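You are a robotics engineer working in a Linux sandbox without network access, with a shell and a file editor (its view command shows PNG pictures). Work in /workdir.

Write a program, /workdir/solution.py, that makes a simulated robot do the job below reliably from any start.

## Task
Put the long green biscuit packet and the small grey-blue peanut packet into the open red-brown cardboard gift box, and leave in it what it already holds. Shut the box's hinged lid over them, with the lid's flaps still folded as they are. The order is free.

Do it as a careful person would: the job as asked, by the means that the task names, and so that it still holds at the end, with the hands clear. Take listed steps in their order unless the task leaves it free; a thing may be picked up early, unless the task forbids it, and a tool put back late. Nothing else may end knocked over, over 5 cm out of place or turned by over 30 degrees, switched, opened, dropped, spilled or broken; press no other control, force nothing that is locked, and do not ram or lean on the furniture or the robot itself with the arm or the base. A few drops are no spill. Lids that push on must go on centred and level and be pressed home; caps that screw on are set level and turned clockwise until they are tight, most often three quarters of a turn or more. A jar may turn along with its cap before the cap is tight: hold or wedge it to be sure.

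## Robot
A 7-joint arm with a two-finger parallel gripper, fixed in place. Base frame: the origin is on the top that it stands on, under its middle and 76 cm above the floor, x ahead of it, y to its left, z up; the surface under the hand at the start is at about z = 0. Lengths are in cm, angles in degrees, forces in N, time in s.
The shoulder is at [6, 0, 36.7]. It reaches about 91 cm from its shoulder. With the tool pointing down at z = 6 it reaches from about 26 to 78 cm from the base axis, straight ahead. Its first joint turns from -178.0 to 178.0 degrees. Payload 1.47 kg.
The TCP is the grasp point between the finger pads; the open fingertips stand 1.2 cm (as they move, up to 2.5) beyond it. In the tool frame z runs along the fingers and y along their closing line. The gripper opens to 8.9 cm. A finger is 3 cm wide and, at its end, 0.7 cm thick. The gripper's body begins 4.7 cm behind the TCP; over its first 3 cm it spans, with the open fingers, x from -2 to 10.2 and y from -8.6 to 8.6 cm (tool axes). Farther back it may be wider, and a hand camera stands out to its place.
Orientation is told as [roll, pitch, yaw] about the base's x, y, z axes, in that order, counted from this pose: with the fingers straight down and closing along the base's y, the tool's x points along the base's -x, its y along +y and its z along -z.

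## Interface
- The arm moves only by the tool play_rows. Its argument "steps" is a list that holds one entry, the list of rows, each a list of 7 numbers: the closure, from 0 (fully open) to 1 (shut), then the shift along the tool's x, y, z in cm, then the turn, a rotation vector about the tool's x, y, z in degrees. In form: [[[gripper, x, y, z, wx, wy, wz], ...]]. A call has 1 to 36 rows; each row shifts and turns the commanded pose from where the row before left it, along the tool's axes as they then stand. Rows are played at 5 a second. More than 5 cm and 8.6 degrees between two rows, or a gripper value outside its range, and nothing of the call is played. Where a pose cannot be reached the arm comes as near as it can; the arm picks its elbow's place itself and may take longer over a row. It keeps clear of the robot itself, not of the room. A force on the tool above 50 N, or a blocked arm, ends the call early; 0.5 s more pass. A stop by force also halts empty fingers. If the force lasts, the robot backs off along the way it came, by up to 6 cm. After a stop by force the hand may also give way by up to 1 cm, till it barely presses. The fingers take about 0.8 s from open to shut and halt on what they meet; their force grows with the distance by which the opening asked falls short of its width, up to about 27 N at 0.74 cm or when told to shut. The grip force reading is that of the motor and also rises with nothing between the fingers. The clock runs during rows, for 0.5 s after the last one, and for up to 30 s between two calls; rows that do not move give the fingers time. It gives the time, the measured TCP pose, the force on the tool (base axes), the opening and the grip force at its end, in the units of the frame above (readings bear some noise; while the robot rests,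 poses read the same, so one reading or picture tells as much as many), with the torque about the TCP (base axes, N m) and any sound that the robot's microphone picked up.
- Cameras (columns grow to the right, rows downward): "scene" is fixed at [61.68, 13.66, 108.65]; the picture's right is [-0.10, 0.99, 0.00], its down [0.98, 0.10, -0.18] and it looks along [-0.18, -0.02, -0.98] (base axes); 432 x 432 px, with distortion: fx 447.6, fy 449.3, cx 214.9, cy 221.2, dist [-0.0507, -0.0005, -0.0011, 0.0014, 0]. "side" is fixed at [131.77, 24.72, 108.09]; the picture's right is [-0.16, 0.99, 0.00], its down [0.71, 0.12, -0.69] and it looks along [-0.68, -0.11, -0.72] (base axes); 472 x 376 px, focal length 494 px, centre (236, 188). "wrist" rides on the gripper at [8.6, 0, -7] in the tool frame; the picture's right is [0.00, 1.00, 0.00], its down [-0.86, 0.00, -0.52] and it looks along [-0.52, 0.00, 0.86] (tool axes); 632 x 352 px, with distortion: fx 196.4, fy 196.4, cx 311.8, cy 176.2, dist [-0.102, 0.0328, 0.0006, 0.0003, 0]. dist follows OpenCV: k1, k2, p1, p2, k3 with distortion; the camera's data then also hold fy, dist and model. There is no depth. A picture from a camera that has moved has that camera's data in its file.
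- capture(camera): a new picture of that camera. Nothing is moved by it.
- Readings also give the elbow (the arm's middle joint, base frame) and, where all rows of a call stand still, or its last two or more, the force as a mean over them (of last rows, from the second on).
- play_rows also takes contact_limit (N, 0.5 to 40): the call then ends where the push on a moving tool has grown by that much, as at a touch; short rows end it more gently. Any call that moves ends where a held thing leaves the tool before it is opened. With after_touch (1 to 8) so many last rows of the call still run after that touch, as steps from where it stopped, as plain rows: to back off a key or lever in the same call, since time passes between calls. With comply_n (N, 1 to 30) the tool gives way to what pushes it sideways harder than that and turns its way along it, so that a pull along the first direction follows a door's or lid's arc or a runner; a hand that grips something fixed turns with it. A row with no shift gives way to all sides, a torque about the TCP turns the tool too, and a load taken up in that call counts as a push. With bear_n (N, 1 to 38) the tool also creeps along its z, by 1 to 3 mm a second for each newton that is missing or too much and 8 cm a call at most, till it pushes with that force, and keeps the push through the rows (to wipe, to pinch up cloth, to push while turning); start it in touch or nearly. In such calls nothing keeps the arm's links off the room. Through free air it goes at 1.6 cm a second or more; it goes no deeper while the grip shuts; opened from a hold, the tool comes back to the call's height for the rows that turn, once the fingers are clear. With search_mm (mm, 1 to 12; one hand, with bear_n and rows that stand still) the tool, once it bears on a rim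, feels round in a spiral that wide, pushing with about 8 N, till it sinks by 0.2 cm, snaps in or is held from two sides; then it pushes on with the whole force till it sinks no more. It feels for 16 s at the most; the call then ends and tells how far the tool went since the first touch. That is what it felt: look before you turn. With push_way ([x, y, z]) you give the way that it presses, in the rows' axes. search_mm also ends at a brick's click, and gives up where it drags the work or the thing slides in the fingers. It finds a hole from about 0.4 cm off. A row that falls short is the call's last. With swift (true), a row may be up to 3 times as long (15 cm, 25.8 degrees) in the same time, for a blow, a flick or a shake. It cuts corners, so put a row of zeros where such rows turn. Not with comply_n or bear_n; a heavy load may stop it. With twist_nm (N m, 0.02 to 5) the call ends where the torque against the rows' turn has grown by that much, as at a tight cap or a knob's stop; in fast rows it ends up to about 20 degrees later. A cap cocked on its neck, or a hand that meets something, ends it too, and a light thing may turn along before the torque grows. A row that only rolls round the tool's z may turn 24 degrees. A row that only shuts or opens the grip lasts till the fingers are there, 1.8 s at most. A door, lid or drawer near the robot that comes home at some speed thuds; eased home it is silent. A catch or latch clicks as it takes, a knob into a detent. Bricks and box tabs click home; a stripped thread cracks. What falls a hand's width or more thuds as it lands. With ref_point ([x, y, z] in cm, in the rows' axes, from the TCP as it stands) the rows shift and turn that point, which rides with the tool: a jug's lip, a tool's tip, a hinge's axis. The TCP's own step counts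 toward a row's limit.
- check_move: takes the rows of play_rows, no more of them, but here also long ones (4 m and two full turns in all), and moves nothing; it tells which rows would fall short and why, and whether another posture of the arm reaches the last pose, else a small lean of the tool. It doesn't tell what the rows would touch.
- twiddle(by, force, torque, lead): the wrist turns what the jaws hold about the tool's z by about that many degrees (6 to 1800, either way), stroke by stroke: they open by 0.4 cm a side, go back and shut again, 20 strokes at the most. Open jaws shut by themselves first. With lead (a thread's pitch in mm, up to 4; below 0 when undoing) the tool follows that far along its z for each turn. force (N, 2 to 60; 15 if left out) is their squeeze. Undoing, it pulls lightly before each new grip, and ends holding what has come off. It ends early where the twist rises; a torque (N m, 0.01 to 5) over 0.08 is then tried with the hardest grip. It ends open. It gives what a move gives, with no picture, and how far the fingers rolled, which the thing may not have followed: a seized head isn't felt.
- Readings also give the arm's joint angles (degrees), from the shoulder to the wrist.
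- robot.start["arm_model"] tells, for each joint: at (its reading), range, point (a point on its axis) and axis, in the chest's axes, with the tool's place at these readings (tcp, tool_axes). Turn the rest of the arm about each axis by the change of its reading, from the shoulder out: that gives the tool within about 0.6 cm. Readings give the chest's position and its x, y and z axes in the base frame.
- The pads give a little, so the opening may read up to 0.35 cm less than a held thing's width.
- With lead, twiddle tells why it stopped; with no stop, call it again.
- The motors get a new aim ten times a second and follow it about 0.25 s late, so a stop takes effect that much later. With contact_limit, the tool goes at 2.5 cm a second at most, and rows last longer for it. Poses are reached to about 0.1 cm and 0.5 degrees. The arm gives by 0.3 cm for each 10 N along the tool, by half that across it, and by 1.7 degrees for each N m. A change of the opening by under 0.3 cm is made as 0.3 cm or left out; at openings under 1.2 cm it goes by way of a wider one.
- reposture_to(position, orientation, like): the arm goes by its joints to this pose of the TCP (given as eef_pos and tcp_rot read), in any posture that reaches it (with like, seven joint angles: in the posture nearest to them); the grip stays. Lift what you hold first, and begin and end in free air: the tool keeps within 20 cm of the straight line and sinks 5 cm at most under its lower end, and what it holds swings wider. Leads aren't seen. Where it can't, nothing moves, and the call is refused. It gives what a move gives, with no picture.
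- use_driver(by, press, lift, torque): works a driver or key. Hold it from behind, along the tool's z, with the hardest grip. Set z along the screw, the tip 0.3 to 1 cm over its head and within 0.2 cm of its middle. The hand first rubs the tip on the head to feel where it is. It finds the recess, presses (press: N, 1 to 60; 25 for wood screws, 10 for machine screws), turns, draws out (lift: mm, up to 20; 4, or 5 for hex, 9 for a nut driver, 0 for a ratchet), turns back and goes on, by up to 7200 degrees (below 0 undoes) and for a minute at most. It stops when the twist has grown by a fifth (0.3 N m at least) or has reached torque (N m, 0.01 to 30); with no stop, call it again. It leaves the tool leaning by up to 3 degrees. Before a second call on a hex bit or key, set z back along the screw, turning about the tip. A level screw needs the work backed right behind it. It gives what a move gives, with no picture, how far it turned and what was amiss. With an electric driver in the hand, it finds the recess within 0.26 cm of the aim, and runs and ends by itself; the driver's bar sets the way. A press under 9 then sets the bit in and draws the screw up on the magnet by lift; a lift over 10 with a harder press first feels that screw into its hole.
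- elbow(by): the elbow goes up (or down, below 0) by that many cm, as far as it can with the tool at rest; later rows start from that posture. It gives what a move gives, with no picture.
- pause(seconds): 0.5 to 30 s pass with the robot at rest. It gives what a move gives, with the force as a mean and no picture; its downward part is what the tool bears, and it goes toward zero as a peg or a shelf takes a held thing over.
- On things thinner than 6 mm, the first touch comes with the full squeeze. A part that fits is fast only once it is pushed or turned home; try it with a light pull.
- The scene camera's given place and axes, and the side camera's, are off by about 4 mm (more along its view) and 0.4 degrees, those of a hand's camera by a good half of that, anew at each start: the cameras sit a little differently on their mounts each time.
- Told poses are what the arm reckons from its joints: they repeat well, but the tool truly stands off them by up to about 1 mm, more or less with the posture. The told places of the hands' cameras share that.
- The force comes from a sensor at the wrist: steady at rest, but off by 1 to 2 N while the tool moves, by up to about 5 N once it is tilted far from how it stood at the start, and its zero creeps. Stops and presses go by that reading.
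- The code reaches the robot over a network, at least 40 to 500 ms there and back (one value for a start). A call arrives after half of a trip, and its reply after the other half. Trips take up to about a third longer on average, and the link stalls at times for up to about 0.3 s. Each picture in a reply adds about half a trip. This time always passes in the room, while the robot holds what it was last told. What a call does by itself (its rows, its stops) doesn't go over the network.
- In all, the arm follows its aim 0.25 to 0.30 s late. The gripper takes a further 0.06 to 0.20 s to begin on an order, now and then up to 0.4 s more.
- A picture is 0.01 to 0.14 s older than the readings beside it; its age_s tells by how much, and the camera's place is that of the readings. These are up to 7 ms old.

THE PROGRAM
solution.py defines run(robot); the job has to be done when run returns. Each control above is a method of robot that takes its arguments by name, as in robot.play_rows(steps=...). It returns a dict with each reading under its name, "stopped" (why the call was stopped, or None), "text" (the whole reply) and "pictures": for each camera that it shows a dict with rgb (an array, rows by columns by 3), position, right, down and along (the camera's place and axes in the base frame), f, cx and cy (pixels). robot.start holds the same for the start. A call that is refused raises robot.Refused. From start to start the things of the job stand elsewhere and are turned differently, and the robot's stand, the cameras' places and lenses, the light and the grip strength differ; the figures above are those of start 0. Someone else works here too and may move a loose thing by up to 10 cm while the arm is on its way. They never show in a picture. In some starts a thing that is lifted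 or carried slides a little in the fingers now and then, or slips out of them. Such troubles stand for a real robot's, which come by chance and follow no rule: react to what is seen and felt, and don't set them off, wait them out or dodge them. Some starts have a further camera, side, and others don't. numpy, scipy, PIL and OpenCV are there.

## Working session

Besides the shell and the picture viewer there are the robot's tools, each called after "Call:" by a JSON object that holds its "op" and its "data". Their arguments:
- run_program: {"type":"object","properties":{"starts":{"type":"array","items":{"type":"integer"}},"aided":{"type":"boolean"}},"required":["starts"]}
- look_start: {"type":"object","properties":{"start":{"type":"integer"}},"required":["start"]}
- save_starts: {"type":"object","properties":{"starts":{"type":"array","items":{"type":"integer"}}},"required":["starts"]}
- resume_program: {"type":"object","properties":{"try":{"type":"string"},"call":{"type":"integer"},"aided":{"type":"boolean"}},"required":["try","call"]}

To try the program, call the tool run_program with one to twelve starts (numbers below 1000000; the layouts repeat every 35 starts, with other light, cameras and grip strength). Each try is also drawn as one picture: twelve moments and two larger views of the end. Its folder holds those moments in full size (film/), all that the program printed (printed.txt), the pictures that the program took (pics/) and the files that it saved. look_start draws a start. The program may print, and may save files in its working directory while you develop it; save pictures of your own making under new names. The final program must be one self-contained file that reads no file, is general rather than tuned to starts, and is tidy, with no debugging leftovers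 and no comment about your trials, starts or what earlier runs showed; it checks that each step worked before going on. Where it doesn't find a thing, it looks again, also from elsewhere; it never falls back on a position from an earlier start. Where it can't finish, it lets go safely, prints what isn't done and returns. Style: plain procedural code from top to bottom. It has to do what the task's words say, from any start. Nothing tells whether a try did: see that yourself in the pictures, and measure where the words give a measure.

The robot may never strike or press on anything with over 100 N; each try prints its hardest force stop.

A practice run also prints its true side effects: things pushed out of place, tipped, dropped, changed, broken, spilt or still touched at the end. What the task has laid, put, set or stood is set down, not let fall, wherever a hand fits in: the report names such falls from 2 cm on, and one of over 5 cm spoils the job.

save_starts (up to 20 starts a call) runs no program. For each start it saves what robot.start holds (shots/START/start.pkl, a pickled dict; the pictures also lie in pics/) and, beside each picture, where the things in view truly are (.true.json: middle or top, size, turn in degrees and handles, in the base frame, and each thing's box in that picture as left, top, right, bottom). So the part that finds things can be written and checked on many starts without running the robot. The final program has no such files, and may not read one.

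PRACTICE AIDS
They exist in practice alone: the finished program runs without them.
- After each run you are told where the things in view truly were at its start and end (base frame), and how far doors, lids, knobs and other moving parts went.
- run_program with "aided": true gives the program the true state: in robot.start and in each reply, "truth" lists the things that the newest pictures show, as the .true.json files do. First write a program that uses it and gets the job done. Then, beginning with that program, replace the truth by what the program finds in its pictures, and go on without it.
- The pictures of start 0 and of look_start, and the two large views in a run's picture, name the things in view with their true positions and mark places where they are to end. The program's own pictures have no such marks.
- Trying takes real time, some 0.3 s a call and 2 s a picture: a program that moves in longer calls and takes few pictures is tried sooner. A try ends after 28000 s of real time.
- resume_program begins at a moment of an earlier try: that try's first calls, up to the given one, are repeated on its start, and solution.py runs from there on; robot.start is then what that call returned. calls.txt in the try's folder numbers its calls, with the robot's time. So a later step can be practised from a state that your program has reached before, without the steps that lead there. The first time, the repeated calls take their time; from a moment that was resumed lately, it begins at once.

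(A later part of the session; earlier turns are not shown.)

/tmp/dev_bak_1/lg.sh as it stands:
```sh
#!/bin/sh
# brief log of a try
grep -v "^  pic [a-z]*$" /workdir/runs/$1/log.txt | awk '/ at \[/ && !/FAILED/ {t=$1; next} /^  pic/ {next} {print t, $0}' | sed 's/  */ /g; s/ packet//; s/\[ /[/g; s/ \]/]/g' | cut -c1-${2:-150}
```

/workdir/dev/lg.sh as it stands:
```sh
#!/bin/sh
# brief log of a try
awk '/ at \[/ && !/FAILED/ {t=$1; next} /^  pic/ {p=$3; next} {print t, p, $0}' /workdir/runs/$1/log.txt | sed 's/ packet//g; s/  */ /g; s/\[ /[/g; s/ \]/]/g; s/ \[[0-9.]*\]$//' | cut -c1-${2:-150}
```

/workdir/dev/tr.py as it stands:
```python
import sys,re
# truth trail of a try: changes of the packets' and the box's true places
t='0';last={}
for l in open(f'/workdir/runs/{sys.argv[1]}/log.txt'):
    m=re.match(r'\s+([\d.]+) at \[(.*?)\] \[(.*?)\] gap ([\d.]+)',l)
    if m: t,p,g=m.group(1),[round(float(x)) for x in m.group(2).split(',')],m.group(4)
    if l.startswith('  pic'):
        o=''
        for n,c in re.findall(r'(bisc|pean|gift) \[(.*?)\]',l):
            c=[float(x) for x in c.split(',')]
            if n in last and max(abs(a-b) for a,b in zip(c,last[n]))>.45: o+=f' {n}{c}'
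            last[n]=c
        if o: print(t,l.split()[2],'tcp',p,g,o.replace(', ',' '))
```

Call:
{"op": "run_program", "data": {"starts": [73,77,87,91,93,96,98,99,100,97], "aided": true}}

```text
start 73: the program ran to its end; ended at 287 s after 122 calls; force stops 0; side effects: gift box was pushed out of place; picture: runs/013_start73/film.png
truly, at the start (base frame, cm): biscuit packet middle [44.8, -50.5, 1.0], turned 43.0 degrees; gift box middle [38.3, -71.6, 3.2], turned -32.0 degrees; peanut packet middle [20.4, -11.8, 1.0], turned 151.0 degrees; box lid middle [42.3, -64.5, 13.0], turned to -10.1 degrees (shut 90.0, open -90.0)
truly, at the end (base frame, cm): biscuit packet middle [41.4, -68.7, 1.0]; gift box middle [41.9, -67.1, 3.2], turned -74.0 degrees; peanut packet middle [44.3, -68.9, 2.3]; box lid middle [54.7, -62.9, 5.1], turned to -99.8 degrees (shut 90.0, open -90.0); handful of shredded paper middle [34.9, -62.2, 4.5]; wafer bar middle [41.4, -60.0, 0.8]; box left lid wing middle [52.3, -54.6, 7.2], turned to 87.7 degrees (shut 90.0, open 0.0); box right lid wing middle [57.1, -71.3, 7.2], turned to 88.0 degrees (shut 90.0, open 0.0); lower blank left front tab middle [33.5, -77.7, 0.1], turned to -0.0 degrees (shut 90.0, open 0.0); lower blank front wall middle [22.7, -73.1, 0.1], turned to -0.0 degrees (shut 90.0, open 0.0); upper blank front wall middle [23.0, -76.3, 0.3], turned to 2.1 degrees (shut 90.0, open 0.0); upper blank left front tab middle [32.4, -83.3, 0.6], turned to 4.4 degrees (shut 90.0, open 0.0); box tuck flap middle [61.1, -61.0, 5.3], turned to 102.0 degrees (shut 90.0, open 0.0); upper blank right front tab middle [14.0, -68.8, 0.5], turned to 3.0 degrees (shut 90.0, open 0.0); lower blank right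 front tab middle [12.2, -67.9, 0.1], turned to 1.2 degrees (shut 90.0, open 0.0); lower blank left wall middle [29.3, -87.1, 0.1], turned to 1.2 degrees (shut 90.0, open 0.0)
truly, parts that move: box lid turns from 90 (shut) to -90 (open) degrees: -10.1 at the start, -100 to -7.1 on the way, -99.8 at the end; box tuck flap turns from 90 (shut) to 0 (open) degrees: 102 at the start, 102 to 102 on the way, 102 at the end; box left lid wing turns from 90 (shut) to 0 (open) degrees: 88 at the start, 87.7 to 88.5 on the way, 87.7 at the end; box right lid wing turns from 90 (shut) to 0 (open) degrees: 88 at the start, 88 to 88 on the way, 88 at the end; lower blank front wall turns from 90 (shut) to 0 (open) degrees: -0 at the start, -0 to -0 on the way, -0 at the end; upper blank front wall turns from 90 (shut) to 0 (open) degrees: 0.1 at the start, 0 to 2.2 on the way, 2.1 at the end; upper blank left front tab turns from 90 (shut) to 0 (open) degrees: 0 at the start, 0 to 4.4 on the way, 4.4 at the end; lower blank left front tab turns from 90 (shut) to 0 (open) degrees: 0.1 at the start, 0 to 0.1 on the way, -0 at the end
drag peanut packet 187.1 True
failed move 240.4 stopped in row 10: the force on the tool changed by as much as was asked; the commanded po
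Not done: both packets are in the box, but its lid is not shut.
cpu 143

start 77: the program ran to its end; ended at 271 s after 107 calls; force stops 0; side effects: none; picture: runs/013_start77/film.png
truly, at the start (base frame, cm): biscuit packet middle [63.4, 58.1, 1.0], turned -68.0 degrees; gift box middle [47.6, 31.8, 3.2], turned 60.0 degrees; peanut packet middle [28.4, 25.2, 1.0], turned -94.0 degrees; box lid middle [40.4, 35.5, 13.0], turned to -10.0 degrees (shut 90.0, open -90.0); box tuck flap middle [40.5, 35.5, 19.7], turned to 102.0 degrees (shut 90.0, open 0.0); box left lid wing middle [37.9, 27.0, 13.0], turned to 88.0 degrees (shut 90.0, open 0.0); box right lid wing middle [46.6, 42.0, 13.0], turned to 88.0 degrees (shut 90.0, open 0.0); wafer bar middle [44.3, 26.0, 2.5], turned 60.0 degrees; handful of shredded paper middle [45.4, 28.0, 0.9], turned 60.0 degrees
truly, at the end (base frame, cm): biscuit packet middle [48.2, 32.1, 1.0]; gift box middle [46.4, 29.1, 3.2], turned 67.0 degrees; peanut packet middle [46.7, 32.3, 2.7]; box lid middle [46.1, 28.8, 6.4], turned to 90.0 degrees (shut 90.0, open -90.0); box right lid wing middle [49.3, 36.9, 4.4], turned to 88.0 degrees (shut 90.0, open 0.0); box tuck flap middle [52.0, 26.2, 5.2], turned to 110.0 degrees (shut 90.0, open 0.0); box left lid wing middle [42.3, 21.0, 4.4], turned to 88.0 degrees (shut 90.0, open 0.0); wafer bar middle [43.7, 22.9, 2.5], turned 67.0 degrees; handful of shredded paper middle [44.6, 25.0, 0.9], turned 67.0 degrees; upper blank front wall middle [62.2, 12.2, 0.2], turned to 0.0 degrees (shut 90.0, open 0.0); lower blank front wall middle [63.0, 13.3, 0.1], turned to 0.0 degrees (shut 90.0, open 0.0); lower blank right front tab middle [54.9, 4.9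, 0.1], turned to -0.0 degrees (shut 90.0, open 0.0); upper blank left front tab middle [69.6, 21.2, 0.2], turned to 0.0 degrees (shut 90.0, open 0.0); upper blank right front tab middle [54.3, 3.5, 0.2], turned to -0.0 degrees (shut 90.0, open 0.0); lower blank left front tab middle [70.7, 22.1, 0.1], turned to 0.0 degrees (shut 90.0, open 0.0)
truly, parts that move: box lid turns from 90 (shut) to -90 (open) degrees: -10 at the start, -15.6 to 90 on the way, 90 at the end; box tuck flap turns from 90 (shut) to 0 (open) degrees: 102 at the start, 102 to 110 on the way, 110 at the end; box left lid wing turns from 90 (shut) to 0 (open) degrees: 88 at the start, 88 to 88 on the way, 88 at the end; box right lid wing turns from 90 (shut) to 0 (open) degrees: 88 at the start, 88 to 88 on the way, 88 at the end; upper blank left front tab turns from 90 (shut) to 0 (open) degrees: 0 at the start, 0 to 0 on the way, 0 at the end; lower blank left front tab turns from 90 (shut) to 0 (open) degrees: 0 at the start, 0 to 0 on the way, 0 at the end; lower blank front wall turns from 90 (shut) to 0 (open) degrees: 0 at the start, 0 to 0 on the way, 0 at the end; upper blank front wall turns from 90 (shut) to 0 (open) degrees: 0 at the start, 0 to 0 on the way, 0 at the end
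drag biscuit packet 83.9 True
failed move 264.5 stopped in row 22: the force on the tool changed by as much as was asked; the commanded po
Done: both packets are in the box and its lid is shut.
cpu 82

start 87: the program ran to its end; ended at 210 s after 99 calls; force stops 0; side effects: none; picture: runs/013_start87/film.png
truly, at the start (base frame, cm): biscuit packet middle [34.3, 26.5, 1.0], turned -44.0 degrees; gift box middle [48.8, 22.0, 3.2], turned 37.0 degrees; peanut packet middle [26.5, 16.8, 1.0], turned -40.0 degrees; box lid middle [43.6, 28.2, 13.0], turned to -10.0 degrees (shut 90.0, open -90.0); box tuck flap middle [43.6, 28.1, 19.7], turned to 102.0 degrees (shut 90.0, open 0.0); box left lid wing middle [37.9, 21.3, 13.0], turned to 88.0 degrees (shut 90.0, open 0.0); box right lid wing middle [51.7, 31.8, 13.0], turned to 88.0 degrees (shut 90.0, open 0.0); wafer bar middle [43.4, 17.9, 2.5], turned 37.0 degrees; handful of shredded paper middle [45.2, 19.3, 0.9], turned 37.0 degrees
truly, at the end (base frame, cm): gift box middle [48.8, 22.0, 3.2], turned 37.0 degrees; peanut packet middle [50.1, 24.0, 2.6]; box lid middle [48.4, 21.8, 6.4], turned to 90.0 degrees (shut 90.0, open -90.0); box right lid wing middle [55.1, 27.3, 4.4], turned to 88.0 degrees (shut 90.0, open 0.0); box left lid wing middle [41.2, 16.9, 4.4], turned to 88.0 degrees (shut 90.0, open 0.0); box tuck flap middle [52.3, 16.6, 5.1], turned to 102.0 degrees (shut 90.0, open 0.0); wafer bar middle [43.4, 17.9, 2.5], turned 37.0 degrees; handful of shredded paper middle [45.2, 19.3, 0.9], turned 37.0 degrees; upper blank front wall middle [62.2, 12.2, 0.2], turned to 0.0 degrees (shut 90.0, open 0.0); lower blank front wall middle [63.0, 13.3, 0.1], turned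 to 0.0 degrees (shut 90.0, open 0.0); lower blank right front tab middle [54.9, 4.9, 0.1], turned to -0.0 degrees (shut 90.0, open 0.0); upper blank right front tab middle [54.3, 3.5, 0.2], turned to -0.0 degrees (shut 90.0, open 0.0); upper blank left front tab middle [69.6, 21.2, 0.2], turned to 0.0 degrees (shut 90.0, open 0.0); lower blank left front tab middle [70.7, 22.1, 0.1], turned to 0.0 degrees (shut 90.0, open 0.0); flat box blank middle [69.7, 5.7, 0.2], turned -131.0 degrees; lower blank right wall middle [62.3, -2.2, 0.1], turned to 0.0 degrees (shut 90.0, open 0.0)
truly, parts that move: box lid turns from 90 (shut) to -90 (open) degrees: -10 at the start, -10 to 90 on the way, 90 at the end; box tuck flap turns from 90 (shut) to 0 (open) degrees: 102 at the start, 102 to 102 on the way, 102 at the end; box left lid wing turns from 90 (shut) to 0 (open) degrees: 88 at the start, 88 to 88 on the way, 88 at the end; box right lid wing turns from 90 (shut) to 0 (open) degrees: 88 at the start, 88 to 88 on the way, 88 at the end; lower blank front wall turns from 90 (shut) to 0 (open) degrees: 0 at the start, 0 to 0 on the way, 0 at the end; upper blank front wall turns from 90 (shut) to 0 (open) degrees: 0 at the start, 0 to 0 on the way, 0 at the end; upper blank left front tab turns from 90 (shut) to 0 (open) degrees: 0 at the start, 0 to 0 on the way, 0 at the end; lower blank left front tab turns from 90 (shut) to 0 (open) degrees: 0 at the start, 0 to 0 on the way, 0 at the end
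drag biscuit packet 70.0 True
failed move 204.3 stopped in row 20: the force on the tool changed by as much as was asked; the commanded po
Done: both packets are in the box and its lid is shut.
cpu 65

start 91: the program ran to its end; ended at 517 s after 293 calls; force stops 0; side effects: biscuits was dropped, not set down; biscuit packet was let fall 20 cm into its place; picture: runs/013_start91/film.png
truly, at the start (base frame, cm): biscuit packet middle [66.8, 55.2, 1.0], turned 94.0 degrees; gift box middle [58.9, 36.3, 3.2], turned 33.0 degrees; peanut packet middle [25.2, 16.2, 1.0], turned -77.0 degrees; box lid middle [54.2, 42.9, 13.0], turned to -10.0 degrees (shut 90.0, open -90.0); box left lid wing middle [48.0, 36.4, 13.0], turned to 88.0 degrees (shut 90.0, open 0.0); box tuck flap middle [54.2, 42.8, 19.7], turned to 102.0 degrees (shut 90.0, open 0.0); gift with a red bow middle [50.7, 6.9, 10.0], turned -134.0 degrees; wafer bar middle [53.2, 32.6, 2.5], turned 33.0 degrees; box right lid wing middle [62.6, 45.8, 13.0], turned to 88.0 degrees (shut 90.0, open 0.0); handful of shredded paper middle [55.2, 33.9, 0.9], turned 33.0 degrees; maroon gift middle [50.9, 6.9, 3.2], turned -135.0 degrees; piece of tape middle [72.9, 8.0, 7.6], turned -143.0 degrees; gift with a pink bow middle [64.2, -6.9, 10.0], turned -136.0 degrees
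truly, at the end (base frame, cm): biscuit packet middle [60.4, 33.9, 2.3]; gift box middle [58.9, 36.3, 3.2], turned 33.0 degrees; peanut packet middle [60.7, 39.0, 1.8]; box lid middle [58.5, 36.1, 6.4], turned to 90.0 degrees (shut 90.0, open -90.0); box tuck flap middle [62.0, 30.7, 5.1], turned to 105.2 degrees (shut 90.0, open 0.0); box right lid wing middle [65.6, 41.2, 4.4], turned to 88.0 degrees (shut 90.0, open 0.0); box left lid wing middle [51.0, 31.8, 4.4], turned to 88.0 degrees (shut 90.0, open 0.0); wafer bar middle [53.2, 32.6, 2.5], turned 33.0 degrees; handful of shredded paper middle [55.1, 33.9, 0.9], turned 33.0 degrees; upper blank right front tab middle [75.5, 24.7, 0.2], turned to -0.0 degrees (shut 90.0, open 0.0); lower blank right front tab middle [76.1, 26.1, 0.1], turned to -0.0 degrees (shut 90.0, open 0.0); gift with a red bow middle [50.7, 6.9, 10.0], turned -134.0 degrees; piece of tape middle [72.9, 8.0, 7.6], turned -143.0 degrees; upper blank front wall middle [83.4, 33.4, 0.2], turned to 0.0 degrees (shut 90.0, open 0.0); lower blank front wall middle [84.2, 34.5, 0.1], turned to 0.0 degrees (shut 90.0, open 0.0); maroon gift middle [50.9, 6.9, 3.2], turned -135.0 degrees
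truly, parts that move: box lid turns from 90 (shut) to -90 (open) degrees: -10 at the start, -10 to 90 on the way, 90 at the end; box left lid wing turns from 90 (shut) to 0 (open) degrees: 88 at the start, 88 to 88 on the way, 88 at the end; box tuck flap turns from 90 (shut) to 0 (open) degrees: 102 at the start, 102 to 105.2 on the way, 105.2 at the end; box right lid wing turns from 90 (shut) to 0 (open) degrees: 88 at the start, 88 to 88 on the way, 88 at the end; lower blank right front tab turns from 90 (shut) to 0 (open) degrees: -0 at the start, -0 to -0 on the way, -0 at the end; upper blank right front tab turns from 90 (shut) to 0 (open) degrees: -0 at the start, -0 to -0 on the way, -0 at the end; upper blank front wall turns from 90 (shut) to 0 (open) degrees: 0 at the start, 0 to 0 on the way, 0 at the end; lower blank front wall turns from 90 (shut) to 0 (open) degrees: 0 at the start, 0 to 0 on the way, 0 at the end
drag biscuit packet 82.5 True
Done: both packets are in the box and its lid is shut.
cpu 161

start 93: the program ran to its end; ended at 297 s after 126 calls; force stops 0; side effects: none; picture: runs/013_start93/film.png
truly, at the start (base frame, cm): biscuit packet middle [85.4, -1.1, 1.0], turned -159.0 degrees; gift box middle [80.7, -19.5, 3.2], turned -89.0 degrees; peanut packet middle [33.8, -4.8, 1.0], turned 151.0 degrees; box lid middle [88.8, -19.0, 13.0], turned to -10.0 degrees (shut 90.0, open -90.0); gift with a red bow middle [30.7, -31.0, 10.0], turned -179.0 degrees; maroon gift middle [30.9, -31.1, 3.2], turned 179.0 degrees; gift with a pink bow middle [30.5, -50.3, 10.0], turned 179.0 degrees; tape roll middle [46.0, -55.2, 7.8], turned to -0.0 degrees (shut 0.0, open 360.0); gift with a pink knot middle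 [30.7, -50.2, 3.2], turned -180.0 degrees; tape dispenser middle [46.5, -51.4, 4.5], turned 172.0 degrees
truly, at the end (base frame, cm): biscuit packet middle [81.2, -21.2, 1.7]; gift box middle [80.7, -19.5, 3.2], turned -89.0 degrees; peanut packet middle [81.2, -21.3, 3.3]; box lid middle [80.8, -19.1, 6.4], turned to 90.0 degrees (shut 90.0, open -90.0); box tuck flap middle [74.3, -19.2, 5.1], turned to 102.0 degrees (shut 90.0, open 0.0); box right lid wing middle [81.3, -27.8, 4.4], turned to 88.0 degrees (shut 90.0, open 0.0); box left lid wing middle [81.1, -10.4, 4.4], turned to 88.0 degrees (shut 90.0, open 0.0); wafer bar middle [80.6, -12.8, 2.5], turned -89.0 degrees; handful of shredded paper middle [80.7, -15.1, 0.9], turned -89.0 degrees; upper blank front wall middle [72.6, -35.4, 0.2], turned to 0.0 degrees (shut 90.0, open 0.0); lower blank front wall middle [74.0, -35.2, 0.1], turned to 0.0 degrees (shut 90.0, open 0.0); upper blank left front tab middle [84.2, -34.3, 0.2], turned to 0.0 degrees (shut 90.0, open 0.0); lower blank left front tab middle [85.7, -34.4, 0.1], turned to 0.0 degrees (shut 90.0, open 0.0); lower blank right front tab middle [62.3, -35.4, 0.1], turned to -0.0 degrees (shut 90.0, open 0.0); upper blank right front tab middle [60.9, -36.0, 0.2], turned to -0.0 degrees (shut 90.0, open 0.0); flat box blank middle [73.3, -45.3, 0.2], turned -176.0 degrees
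truly, parts that move: box lid turns from 90 (shut) to -90 (open) degrees: -10 at the start, -10 to 90 on the way, 90 at the end; tape roll turns from 0 (shut) to 360 (open) degrees: -0 at the start, -0 to -0 on the way, -0 at the end; box tuck flap turns from 90 (shut) to 0 (open) degrees: 102 at the start, 102 to 102 on the way, 102 at the end; box right lid wing turns from 90 (shut) to 0 (open) degrees: 88 at the start, 88 to 88 on the way, 88 at the end; box left lid wing turns from 90 (shut) to 0 (open) degrees: 88 at the start, 88 to 88 on the way, 88 at the end; lower blank front wall turns from 90 (shut) to 0 (open) degrees: 0 at the start, 0 to 0 on the way, 0 at the end; upper blank front wall turns from 90 (shut) to 0 (open) degrees: 0 at the start, 0 to 0 on the way, 0 at the end; upper blank left front tab turns from 90 (shut) to 0 (open) degrees: 0 at the start, 0 to 0 on the way, 0 at the end
drag biscuit packet 86.9 True
Done: both packets are in the box and its lid is shut.
cpu 88

start 96: the program ran to its end; ended at 275 s after 100 calls; force stops 0; side effects: none; picture: runs/013_start96/film.png
truly, at the start (base frame, cm): biscuit packet middle [88.4, 3.9, 1.0], turned 74.0 degrees; gift box middle [84.3, -17.3, 3.2], turned 172.0 degrees; peanut packet middle [35.2, 6.4, 1.0], turned 4.0 degrees; box lid middle [83.5, -25.4, 13.0], turned to -10.0 degrees (shut 90.0, open -90.0)
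truly, at the end (base frame, cm): gift box middle [84.3, -17.3, 3.2], turned 172.0 degrees; peanut packet middle [81.9, -16.5, 3.2]; box lid middle [84.7, -17.5, 6.4], turned to 90.0 degrees (shut 90.0, open -90.0); box tuck flap middle [85.7, -11.0, 5.1], turned to 102.0 degrees (shut 90.0, open 0.0); box right lid wing middle [76.1, -16.6, 4.4], turned to 88.0 degrees (shut 90.0, open 0.0); box left lid wing middle [93.2, -19.1, 4.4], turned to 88.0 degrees (shut 90.0, open 0.0); upper blank front wall middle [82.6, -35.4, 0.2], turned to 0.0 degrees (shut 90.0, open 0.0); lower blank front wall middle [84.0, -35.2, 0.1], turned to 0.0 degrees (shut 90.0, open 0.0); lower blank right front tab middle [72.3, -35.4, 0.1], turned to -0.0 degrees (shut 90.0, open 0.0); upper blank right front tab middle [70.9, -35.9, 0.2], turned to -0.0 degrees (shut 90.0, open 0.0); upper blank left front tab middle [94.2, -34.2, 0.2], turned to 0.0 degrees (shut 90.0, open 0.0); lower blank left front tab middle [95.7, -34.4, 0.1], turned to 0.0 degrees (shut 90.0, open 0.0); flat box blank middle [83.3, -45.3, 0.2], turned -176.0 degrees; lower blank right wall middle [72.5, -45.6, 0.1], turned to 0.0 degrees (shut 90.0, open 0.0); upper blank right wall middle [71.4, -46.2, 0.2], turned to 0.0 degrees (shut 90.0, open 0.0)
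truly, parts that move: box lid turns from 90 (shut) to -90 (open) degrees: -10 at the start, -10 to 90 on the way, 90 at the end; box tuck flap turns from 90 (shut) to 0 (open) degrees: 102 at the start, 102 to 102 on the way, 102 at the end; box right lid wing turns from 90 (shut) to 0 (open) degrees: 88 at the start, 88 to 88 on the way, 88 at the end; box left lid wing turns from 90 (shut) to 0 (open) degrees: 88 at the start, 88 to 88 on the way, 88 at the end; lower blank right front tab turns from 90 (shut) to 0 (open) degrees: -0 at the start, -0 to -0 on the way, -0 at the end; upper blank front wall turns from 90 (shut) to 0 (open) degrees: 0 at the start, 0 to 0 on the way, 0 at the end; upper blank right front tab turns from 90 (shut) to 0 (open) degrees: -0 at the start, -0 to -0 on the way, -0 at the end; upper blank left front tab turns from 90 (shut) to 0 (open) degrees: 0 at the start, 0 to 0 on the way, 0 at the end
drag biscuit packet 82.4 True
Done: both packets are in the box and its lid is shut.
cpu 101

start 98: the program ran to its end; ended at 270 s after 123 calls; force stops 0; side effects: none; picture: runs/013_start98/film.png
truly, at the start (base frame, cm): biscuit packet middle [86.7, -4.6, 1.0], turned 90.0 degrees; gift box middle [69.3, -18.3, 3.2], turned -73.0 degrees; peanut packet middle [19.9, 8.8, 1.0], turned -133.0 degrees; box lid middle [76.9, -15.5, 13.0], turned to -10.0 degrees (shut 90.0, open -90.0)
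truly, at the end (base frame, cm): biscuit packet middle [69.9, -21.5, 1.0]; gift box middle [69.3, -18.3, 3.2], turned -73.0 degrees; peanut packet middle [69.0, -18.6, 2.7]; box lid middle [69.3, -17.9, 6.4], turned to 90.0 degrees (shut 90.0, open -90.0); box left lid wing middle [67.0, -9.5, 4.4], turned to 88.0 degrees (shut 90.0, open 0.0); box tuck flap middle [63.0, -19.9, 5.1], turned to 102.0 degrees (shut 90.0, open 0.0); box right lid wing middle [72.3, -26.1, 4.4], turned to 88.0 degrees (shut 90.0, open 0.0); wafer bar middle [67.3, -11.9, 2.5], turned -73.0 degrees; handful of shredded paper middle [68.0, -14.1, 0.9], turned -73.0 degrees; upper blank left front tab middle [74.2, -34.3, 0.2], turned to 0.0 degrees (shut 90.0, open 0.0); lower blank left front tab middle [75.7, -34.4, 0.1], turned to 0.0 degrees (shut 90.0, open 0.0); lower blank front wall middle [64.0, -35.2, 0.1], turned to 0.0 degrees (shut 90.0, open 0.0); upper blank front wall middle [62.6, -35.4, 0.2], turned to 0.0 degrees (shut 90.0, open 0.0); lower blank right front tab middle [52.3, -35.4, 0.1], turned to -0.0 degrees (shut 90.0, open 0.0); upper blank left wall middle [75.2, -44.5, 0.2], turned to 0.0 degrees (shut 90.0, open 0.0); upper blank right front tab middle [50.9, -36.0, 0.2], turned to -0.0 degrees (shut 90.0, open 0.0)
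truly, parts that move: box lid turns from 90 (shut) to -90 (open) degrees: -10 at the start, -10 to 90 on the way, 90 at the end; box tuck flap turns from 90 (shut) to 0 (open) degrees: 102 at the start, 102 to 102 on the way, 102 at the end; box right lid wing turns from 90 (shut) to 0 (open) degrees: 88 at the start, 88 to 88 on the way, 88 at the end; box left lid wing turns from 90 (shut) to 0 (open) degrees: 88 at the start, 88 to 88 on the way, 88 at the end; upper blank left front tab turns from 90 (shut) to 0 (open) degrees: 0 at the start, 0 to 0 on the way, 0 at the end; lower blank left front tab turns from 90 (shut) to 0 (open) degrees: 0 at the start, 0 to 0 on the way, 0 at the end; lower blank front wall turns from 90 (shut) to 0 (open) degrees: 0 at the start, 0 to 0 on the way, 0 at the end; upper blank front wall turns from 90 (shut) to 0 (open) degrees: 0 at the start, 0 to 0 on the way, 0 at the end
drag biscuit packet 75.9 True
failed move 264.5 stopped in row 23: the force on the tool changed by as much as was asked; the commanded po
Done: both packets are in the box and its lid is shut.
cpu 102

start 99: the program ran to its end; ended at 199 s after 94 calls; force stops 0; side effects: none; picture: runs/013_start99/film.png
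truly, at the start (base frame, cm): biscuit packet middle [55.1, 41.7, 1.0], turned -86.0 degrees; gift box middle [37.5, 13.2, 3.2], turned 133.0 degrees; peanut packet middle [20.9, 6.6, 1.0], turned -154.0 degrees; box lid middle [31.8, 7.4, 13.0], turned to -10.0 degrees (shut 90.0, open -90.0); box tuck flap middle [31.9, 7.5, 19.7], turned to 102.0 degrees (shut 90.0, open 0.0); box left lid wing middle [39.2, 2.4, 13.0], turned to 88.0 degrees (shut 90.0, open 0.0); box right lid wing middle [27.4, 15.2, 13.0], turned to 88.0 degrees (shut 90.0, open 0.0); wafer bar middle [42.0, 8.2, 2.5], turned 133.0 degrees; handful of shredded paper middle [40.5, 9.9, 0.9], turned 133.0 degrees; gift with a red bow middle [33.0, -10.8, 10.0], turned -134.0 degrees; upper blank right front tab middle [57.9, 7.0, 0.2], turned to -0.0 degrees (shut 90.0, open 0.0); lower blank right front tab middle [58.4, 8.4, 0.1], turned to -0.0 degrees (shut 90.0, open 0.0); upper blank front wall middle [65.7, 15.7, 0.2], turned to 0.0 degrees (shut 90.0, open 0.0); lower blank front wall middle [66.6, 16.9, 0.1], turned to 0.0 degrees (shut 90.0, open 0.0); maroon gift middle [33.2, -10.7, 3.2], turned -135.0 degrees; lower blank right wall middle [65.8, 1.4, 0.1], turned to 0.0 degrees (shut 90.0, open 0.0)
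truly, at the end (base frame, cm): biscuit packet middle [35.4, 15.9, 1.0]; gift box middle [37.5, 13.2, 3.2], turned 133.0 degrees; peanut packet middle [37.4, 14.0, 2.7]; box lid middle [37.7, 12.8, 6.4], turned to 90.0 degrees (shut 90.0, open -90.0); box tuck flap middle [42.5, 17.3, 5.1], turned to 102.0 degrees (shut 90.0, open 0.0); box left lid wing middle [43.3, 6.2, 4.4], turned to 88.0 degrees (shut 90.0, open 0.0); box right lid wing middle [31.6, 19.0, 4.4], turned to 88.0 degrees (shut 90.0, open 0.0); wafer bar middle [42.0, 8.2, 2.5], turned 132.0 degrees; handful of shredded paper middle [40.5, 9.9, 0.9], turned 132.0 degrees; gift with a red bow middle [33.0, -10.8, 10.0], turned -134.0 degrees; maroon gift middle [33.2, -10.7, 3.2], turned -135.0 degrees; piece of tape middle [55.2, -9.7, 7.6], turned -142.0 degrees; upper blank right front tab middle [57.9, 7.0, 0.2], turned to -0.0 degrees (shut 90.0, open 0.0); lower blank right front tab middle [58.4, 8.4, 0.1], turned to -0.0 degrees (shut 90.0, open 0.0); gift with a pink bow middle [46.5, -24.6, 10.0], turned -136.0 degrees; tape dispenser middle [58.6, -14.1, 4.5], turned -142.0 degrees
truly, parts that move: box lid turns from 90 (shut) to -90 (open) degrees: -10 at the start, -10 to 90 on the way, 90 at the end; box tuck flap turns from 90 (shut) to 0 (open) degrees: 102 at the start, 102 to 102 on the way, 102 at the end; box left lid wing turns from 90 (shut) to 0 (open) degrees: 88 at the start, 88 to 88 on the way, 88 at the end; box right lid wing turns from 90 (shut) to 0 (open) degrees: 88 at the start, 88 to 88 on the way, 88 at the end; upper blank right front tab turns from 90 (shut) to 0 (open) degrees: -0 at the start, -0 to -0 on the way, -0 at the end; lower blank right front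 tab turns from 90 (shut) to 0 (open) degrees: -0 at the start, -0 to -0 on the way, -0 at the end; upper blank front wall turns from 90 (shut) to 0 (open) degrees: 0 at the start, 0 to 0 on the way, 0 at the end; lower blank front wall turns from 90 (shut) to 0 (open) degrees: 0 at the start, 0 to 0 on the way, 0 at the end
drag peanut packet 94.7 False
failed move 193.8 stopped in row 21: the force on the tool changed by as much as was asked; the commanded po
Done: both packets are in the box and its lid is shut.
cpu 76

start 100: the program ran to its end; ended at 354 s after 192 calls; force stops 0; side effects: none; picture: runs/013_start100/film.png
truly, at the start (base frame, cm): biscuit packet middle [46.5, -33.9, 1.0], turned -62.0 degrees; gift box middle [27.3, -54.2, 3.2], turned -116.0 degrees; peanut packet middle [15.6, -15.1, 1.0], turned -101.0 degrees; box lid middle [34.8, -57.3, 13.0], turned to -10.0 degrees (shut 90.0, open -90.0); piece of tape middle [-13.2, -51.7, 7.6], turned 127.0 degrees; upper blank right front tab middle [3.5, -54.3, 0.2], turned to -0.0 degrees (shut 90.0, open 0.0); box tuck flap middle [34.7, -57.3, 19.7], turned to 102.0 degrees (shut 90.0, open 0.0); tape roll middle [-20.6, -57.4, 7.8], turned to -0.0 degrees (shut 0.0, open 360.0); lower blank right front tab middle [4.9, -54.9, 0.1], turned to -0.0 degrees (shut 90.0, open 0.0); gift with a red bow middle [-14.4, -29.5, 10.0], turned 136.0 degrees; box right lid wing middle [29.1, -64.3, 13.0], turned to 88.0 degrees (shut 90.0, open 0.0); upper blank right wall middle [-3.4, -61.9, 0.2], turned to 0.0 degrees (shut 90.0, open 0.0); tape dispenser middle [-17.6, -55.1, 4.5], turned 127.0 degrees; upper blank front wall middle [12.2, -62.2, 0.2], turned to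 0.0 degrees (shut 90.0, open 0.0); lower blank front wall middle [13.3, -63.0, 0.1], turned to 0.0 degrees (shut 90.0, open 0.0); gift with a pink bow middle [-28.1, -43.0, 10.0], turned 134.0 degrees
truly, at the end (base frame, cm): gift box middle [27.3, -54.2, 3.2], turned -116.0 degrees; peanut packet middle [27.7, -54.8, 2.8]; box lid middle [27.6, -53.9, 6.4], turned to 90.0 degrees (shut 90.0, open -90.0); box right lid wing middle [24.1, -61.8, 4.4], turned to 88.0 degrees (shut 90.0, open 0.0); box left lid wing middle [31.7, -46.2, 4.4], turned to 88.0 degrees (shut 90.0, open 0.0); box tuck flap middle [21.7, -51.0, 5.1], turned to 102.0 degrees (shut 90.0, open 0.0); wafer bar middle [30.3, -48.1, 2.5], turned -116.0 degrees; handful of shredded paper middle [29.3, -50.2, 0.9], turned -116.0 degrees; upper blank left front tab middle [21.2, -69.6, 0.2], turned to 0.0 degrees (shut 90.0, open 0.0); lower blank left front tab middle [22.1, -70.8, 0.1], turned to 0.0 degrees (shut 90.0, open 0.0); lower blank front wall middle [13.3, -63.0, 0.1], turned to 0.0 degrees (shut 90.0, open 0.0); upper blank front wall middle [12.2, -62.2, 0.2], turned to 0.0 degrees (shut 90.0, open 0.0); lower blank right front tab middle [4.9, -54.9, 0.1], turned to -0.0 degrees (shut 90.0, open 0.0); upper blank left wall middle [14.7, -77.5, 0.2], turned to 0.0 degrees (shut 90.0, open 0.0); lower blank left wall middle [15.3, -78.4, 0.1], turned to 0.0 degrees (shut 90.0, open 0.0); upper blank right front tab middle [3.5, -54.3, 0.2], turned to -0.0 degrees (shut 90.0, open 0.0)
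truly, parts that move: box lid turns from 90 (shut) to -90 (open) degrees: -10 at the start, -10 to 90 on the way, 90 at the end; upper blank right front tab turns from 90 (shut) to 0 (open) degrees: -0 at the start, -0 to -0 on the way, -0 at the end; box tuck flap turns from 90 (shut) to 0 (open) degrees: 102 at the start, 102 to 102 on the way, 102 at the end; tape roll turns from 0 (shut) to 360 (open) degrees: -0 at the start, -0 to -0 on the way, -0 at the end; lower blank right front tab turns from 90 (shut) to 0 (open) degrees: -0 at the start, -0 to -0 on the way, -0 at the end; box right lid wing turns from 90 (shut) to 0 (open) degrees: 88 at the start, 88 to 88 on the way, 88 at the end; upper blank right wall turns from 90 (shut) to 0 (open) degrees: 0 at the start, 0 to 0 on the way, 0 at the end; upper blank front wall turns from 90 (shut) to 0 (open) degrees: 0 at the start, 0 to 0 on the way, 0 at the end
drag peanut packet 130.0 True
failed move 348.4 stopped in row 20: the force on the tool changed by as much as was asked; the commanded po
Done: both packets are in the box and its lid is shut.
cpu 89

start 97: the program ran to its end; ended at 238 s after 109 calls; force stops 0; side effects: none; picture: runs/013_start97/film.png
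truly, at the start (base frame, cm): biscuit packet middle [55.1, 62.9, 1.0], turned -31.0 degrees; gift box middle [52.5, 19.4, 3.2], turned -106.0 degrees; peanut packet middle [20.7, 26.4, 1.0], turned -141.0 degrees; box lid middle [60.4, 17.5, 13.0], turned to -10.0 degrees (shut 90.0, open -90.0)
truly, at the end (base frame, cm): biscuit packet middle [51.8, 16.2, 1.0]; gift box middle [52.5, 19.4, 3.2], turned -106.0 degrees; peanut packet middle [52.3, 18.8, 2.7]; box lid middle [52.7, 19.8, 6.4], turned to 90.0 degrees (shut 90.0, open -90.0); box right lid wing middle [50.6, 11.3, 4.4], turned to 88.0 degrees (shut 90.0, open 0.0); box left lid wing middle [55.5, 28.0, 4.4], turned to 88.0 degrees (shut 90.0, open 0.0); box tuck flap middle [46.4, 21.6, 5.1], turned to 102.0 degrees (shut 90.0, open 0.0); wafer bar middle [54.4, 25.9, 2.5], turned -106.0 degrees; handful of shredded paper middle [53.7, 23.7, 0.9], turned -106.0 degrees; lower blank right front tab middle [62.0, 12.0, 0.1], turned to -0.0 degrees (shut 90.0, open 0.0); upper blank right front tab middle [61.4, 10.6, 0.2], turned to -0.0 degrees (shut 90.0, open 0.0); upper blank front wall middle [69.3, 19.2, 0.2], turned to 0.0 degrees (shut 90.0, open 0.0); lower blank front wall middle [70.1, 20.4, 0.1], turned to 0.0 degrees (shut 90.0, open 0.0); lower blank right wall middle [69.4, 4.9, 0.1], turned to 0.0 degrees (shut 90.0, open 0.0); upper blank right wall middle [69.0, 3.7, 0.2], turned to 0.0 degrees (shut 90.0, open 0.0); flat box blank middle [76.8, 12.7, 0.2], turned -131.0 degrees
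truly, parts that move: box lid turns from 90 (shut) to -90 (open) degrees: -10 at the start, -10 to 90 on the way, 90 at the end; box tuck flap turns from 90 (shut) to 0 (open) degrees: 102 at the start, 102 to 102 on the way, 102 at the end; box right lid wing turns from 90 (shut) to 0 (open) degrees: 88 at the start, 88 to 88 on the way, 88 at the end; box left lid wing turns from 90 (shut) to 0 (open) degrees: 88 at the start, 88 to 88 on the way, 88 at the end; upper blank right front tab turns from 90 (shut) to 0 (open) degrees: -0 at the start, -0 to -0 on the way, -0 at the end; lower blank right front tab turns from 90 (shut) to 0 (open) degrees: -0 at the start, -0 to -0 on the way, -0 at the end; upper blank front wall turns from 90 (shut) to 0 (open) degrees: 0 at the start, 0 to 0 on the way, 0 at the end; lower blank front wall turns from 90 (shut) to 0 (open) degrees: 0 at the start, 0 to 0 on the way, 0 at the end
drag biscuit packet 67.5 True
drag peanut packet 168.0 True
failed move 232.9 stopped in row 20: the force on the tool changed by as much as was asked; the commanded po
Done: both packets are in the box and its lid is shut.
cpu 75
```

```bash
cd /workdir/dev; ./lg.sh 013_start73 150 | grep -v 'find_packets\|right_colour\|in_reach' | head -60; python3 tr.py 013_start73
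```

```text
 #2 find_boxes (100.00) -> (([37.9 -71.9 328. 102.] 0.78) ([37.9 -71.7 328. 100.] 0.75) ([37.9 -71.7 328. 100.] 0.75) ([37.9 -71.7 -32. 100.] 0.75))
18.2 #6 mount_error ([37.9 -71.9 328. 102.]) -> [0.21 0.04 0. 0.24 -0.2 0.25]
18.2 #6 fit_lid ([37.9 -71.9 328. 102.] <14>) -> [37.9 -71.9 328. 100.]
18.2 #6 fit_box 4 ([37.45 -72.43 327.65 106.4] 0.87) before 212/345 after 300
18.2 #6 inspect_box ([37.9 -71.9 328. 102.]) -> ({} {} {} {})
30.4 #11 fit_packet (biscuit [45.4 -51.6 40. 1.3] 14.00) -> ([45. -50.4 42. 1.3] 0.81)
30.4 #11 fit_packet (biscuit [45.4 -51.6 40. 1.3] 14.00) -> ([45. -50.4 42. 1.3] 0.81)
30.4 #11 plan_transfer (biscuit [45. -50.4 42. 1.3]) -> ([177.1 -4.07 -1.38 0.82 1.98 0.29 4.25 224.99 -13.03 -20.62] 8.11)
52.5 #12 fit_box 1 ([38.2 -71.68 328.05 100.4] 0.57) before 58/82 after 68
52.5 #12 box_moved () -> True
52.5 #15 find_boxes (106.40) -> (([36.1 -73.9 116. 176.4] 0.69) ([36.1 -73.9 116. 176.4] 0.69) ([35.9 -73.5 116. 176.4] 0.68) ([29.9 -70.5 152. 164.4]
71.6 #19 fit_lid ([36.1 -73.9 116. 176.4] <14>) -> [36.1 -73.9 116. 130.]
71.6 #19 fit_box 4 ([35.35 -72.17 122.75 169.] 0.91) before 207/464 after 422
71.6 #19 inspect_box ([36.1 -73.9 116. 176.4]) -> ({} {} {} {})
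82.4 #24 fit_packet (biscuit [45.4 -51. 40. 1.3] 14.00) -> ([45. -50.45 42. 1.3] 0.81)
82.4 #24 fit_packet (biscuit [45.4 -51. 40. 1.3] 14.00) -> ([44.85 -50.45 42. 1.3] 0.82)
82.4 #24 plan_transfer (biscuit [44.85 -50.45 42. 1.3]) -> ([180.01 8.4 0.83 0.17 2.43 -0.02 3.07 179.48 19.5 -4.28] 15.89)
100.3 #25 fit_box 1 ([33.77 -72.17 123.1 178.] 0.92) before 112/124 after 114
100.3 #25 box_moved () -> False
103.0 #26 fit_packet (biscuit [44.85 -50.45 42. 1.3] 3.00) -> ([44.8 -50.35 44. 1.3] 0.74)
103.0 #26 lies_at (biscuit [44.85 -50.45 42. 1.3]) -> True
113.8 #28 held [-0.05 -0.01 0.07] swing 0.0 q 0.94
116.4 #28 plan_place (biscuit <15>) -> ([2.24 0.75 3.06 26.68 -15.53 0.87] 12.77)
126.2 #29 held [-0.15 0.14 0.06] swing 0.5 q 0.63
128.3 #30 held [-0.06 -0.02 -0.03] swing 0.4 q 0.91
130.4 #31 fit_box 1 ([35.95 -72.84 118.25 178.7] 0.59) before 63/90 after 71
130.4 #31 box_moved () -> False
142.3 #32 lay_in_box (biscuit) -> True
144.4 #33 fit_packet (biscuit [35.35 -72.17 122.75 169.] 6.00 -0.70) -> ([34.7 -74.17 238. 1.3] 0.65)
144.4 #33_in_box (biscuit) -> [-1.33 1.63 115.25 1.3]
155.5 #38 fit_packet (peanut [19.6 -12. 140. 1.3] 14.00) -> ([22.8 -14. 130. 1.3] 0.00)
155.5 #38 fit_packet (peanut [19.6 -12. 140. 1.3] 14.00) -> ([20.55 -11.7 148. 1.3] 0.86)
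155.5 #38 plan_transfer (peanut [20.55 -11.7 148. 1.3]) -> ([171.66 -17.85 -3.58 0.55 2.8 0.71 3.57 14.49 -13.93 0.76] 9.00)
155.5 #38 awkward 1.79
155.5 #38 plan_drag (peanut [20.55 -11.7 148. 1.3]) -> ((([28.76 -19.21 28.] <3>) ([23.59 -14.48 11.65] <3>) ([22.01 -13.03 6.65] <3>) ([21.06 -12.16 
175.7 #39 fit_packet (peanut [20.55 -11.7 148. 1.3] 3.00) -> ([20.35 -11.5 144. 1.3] 0.86)
175.7 #39 lies_at (peanut [20.55 -11.7 148. 1.3]) -> True
192.1 #44 fit_packet (peanut [25. -16.8 140. 1.3] 14.00) -> ([25.7 -16.5 150. 1.3] 0.87)
192.1 #44 fit_packet (peanut [25. -16.8 140. 1.3] 14.00) -> ([25.55 -16.65 150. 1.3] 0.89)
192.1 #44 plan_transfer (peanut [25.55 -16.65 150. 1.3]) -> ([1.17 -9.32 1.48 0.35 2.53 0.55 3.52 16.71 -16.22 2.92] 7.40)
210.4 #45 box_moved () -> False
212.9 #46 fit_packet (peanut [25.55 -16.65 150. 1.3] 3.00) -> ([25.65 -16.45 150. 1.3] 0.87)
212.9 #46 lies_at (peanut [25.55 -16.65 150. 1.3]) -> True
223.8 #48 held [-0.06 -0.01 0.25] swing 0.2 q 0.86
226.3 #48 plan_place (peanut <15>) -> ([2.27 0.45 3.41 19.01 -17.09 2.13] 6.60)
234.7 #49 held [0.03 0.08 0.2] swing -0.4 q 0.74
234.7 #50 fit_box 1 ([34.37 -75.92 106.25 169.] 0.47) before 51/98 after 56
234.7 #50 box_moved () -> False
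237.8 #50 240.4 at [33.11, -70.19, 8.56] [2.2, -17.2, -38.1] gap 3.39 F [-0.4, -0.1, 2.0] J [-66, 69, -10, 53, 28, 47, 132] FAILED [33.17 -70.14 5.5] 
242.4 #51 held [0.09 -0.01 0.04] swing -0.1 q 0.98
242.4 #54 find_boxes (169.00) -> (([42.1 -67.3 286. 189.] 0.81) ([41.9 -67.1 286. 189.] 0.80) ([42.1 -67.1 286. 189.] 0.80) ([42.1 -67.1 286. 189.] 0.
259.7 #56 fit_lid ([42.1 -67.3 286. 189.] <14>) -> [42.1 -67.3 286. 130.]
259.7 #56 fit_box 2 ([41.88 -66.77 286.35 189.65] 0.87) before 39/226 after 197
259.7 #56 inspect_box ([42.1 -67.3 286. 189.]) -> ({} {})
259.7 #56 plan_place (peanut <15>) -> ([2.48 0.13 3.91 134.72 3.22 23.69] 7.88)
271.5 #57 held [-0.01 -0.04 0.07] swing -0.5 q 0.76
271.5 #58 fit_box 1 ([41.88 -67. 287.5 189.65] 0.64) before 77/83 after 77
271.5 #58 box_moved () -> False
284.2 #59 lay_in_box (peanut) -> True
286.2 #60 fit_packet (peanut [41.88 -66.77 286.35 189.65] 6.00 -0.70) -> ([44.68 -69.17 334. 1.3] 0.69)
113.8 #28 tcp [45, -50, 8] 3.17  bisc[44.8 -50.4 5.9]
126.2 #29 tcp [33, -70, 28] 3.17  bisc[33.3 -70.8 26.0]
136.6 #32 tcp [33, -70, 5] 3.17  bisc[33.5 -70.8 3.7] gift[38.8 -71.6 3.8]
144.4 #33 tcp [37, -67, 28] 6.14  bisc[34.4 -73.5 2.8] gift[37.7 -73.6 3.6]
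144.4 #37 tcp [37, -67, 28] 6.14  bisc[34.9 -75.9 2.8] gift[38.0 -75.0 3.7]
155.5 #38 tcp [19, -21, 28] 6.14  bisc[41.3 -77.2 2.2] gift[40.3 -75.2 3.9]
175.7 #39 tcp [24, -14, 12] 0.0  bisc[42.1 -67.2 1.5] gift[43.6 -65.4 3.5]
187.1 #40 tcp [27, -18, 28] 0.0  bisc[41.2 -69.4 1.4] gift[41.8 -67.4 3.4] pean[25.7 -16.6 0.8]
187.1 #43 tcp [27, -18, 28] 0.0  gift[41.2 -68.4 3.3]
210.4 #45 tcp [25, -18, 28] 0.0  bisc[41.3 -68.6 1.0] gift[41.9 -67.1 3.2]
223.8 #48 tcp [25, -17, 8] 3.39  pean[25.5 -16.8 6.0]
234.7 #49 tcp [33, -70, 28] 3.39  pean[33.7 -70.4 26.0]
256.2 #55 tcp [50, -53, 28] 3.39  pean[50.0 -52.6 25.9]
259.7 #56 tcp [28, -57, 28] 3.39  pean[27.7 -57.4 25.9]
271.5 #57 tcp [42, -69, 28] 3.39  pean[42.5 -69.3 26.0]
278.2 #59 tcp [42, -69, 6] 3.39  pean[42.4 -69.2 4.2]
286.2 #60 tcp [35, -64, 28] 7.2  pean[44.3 -68.9 2.3]
```

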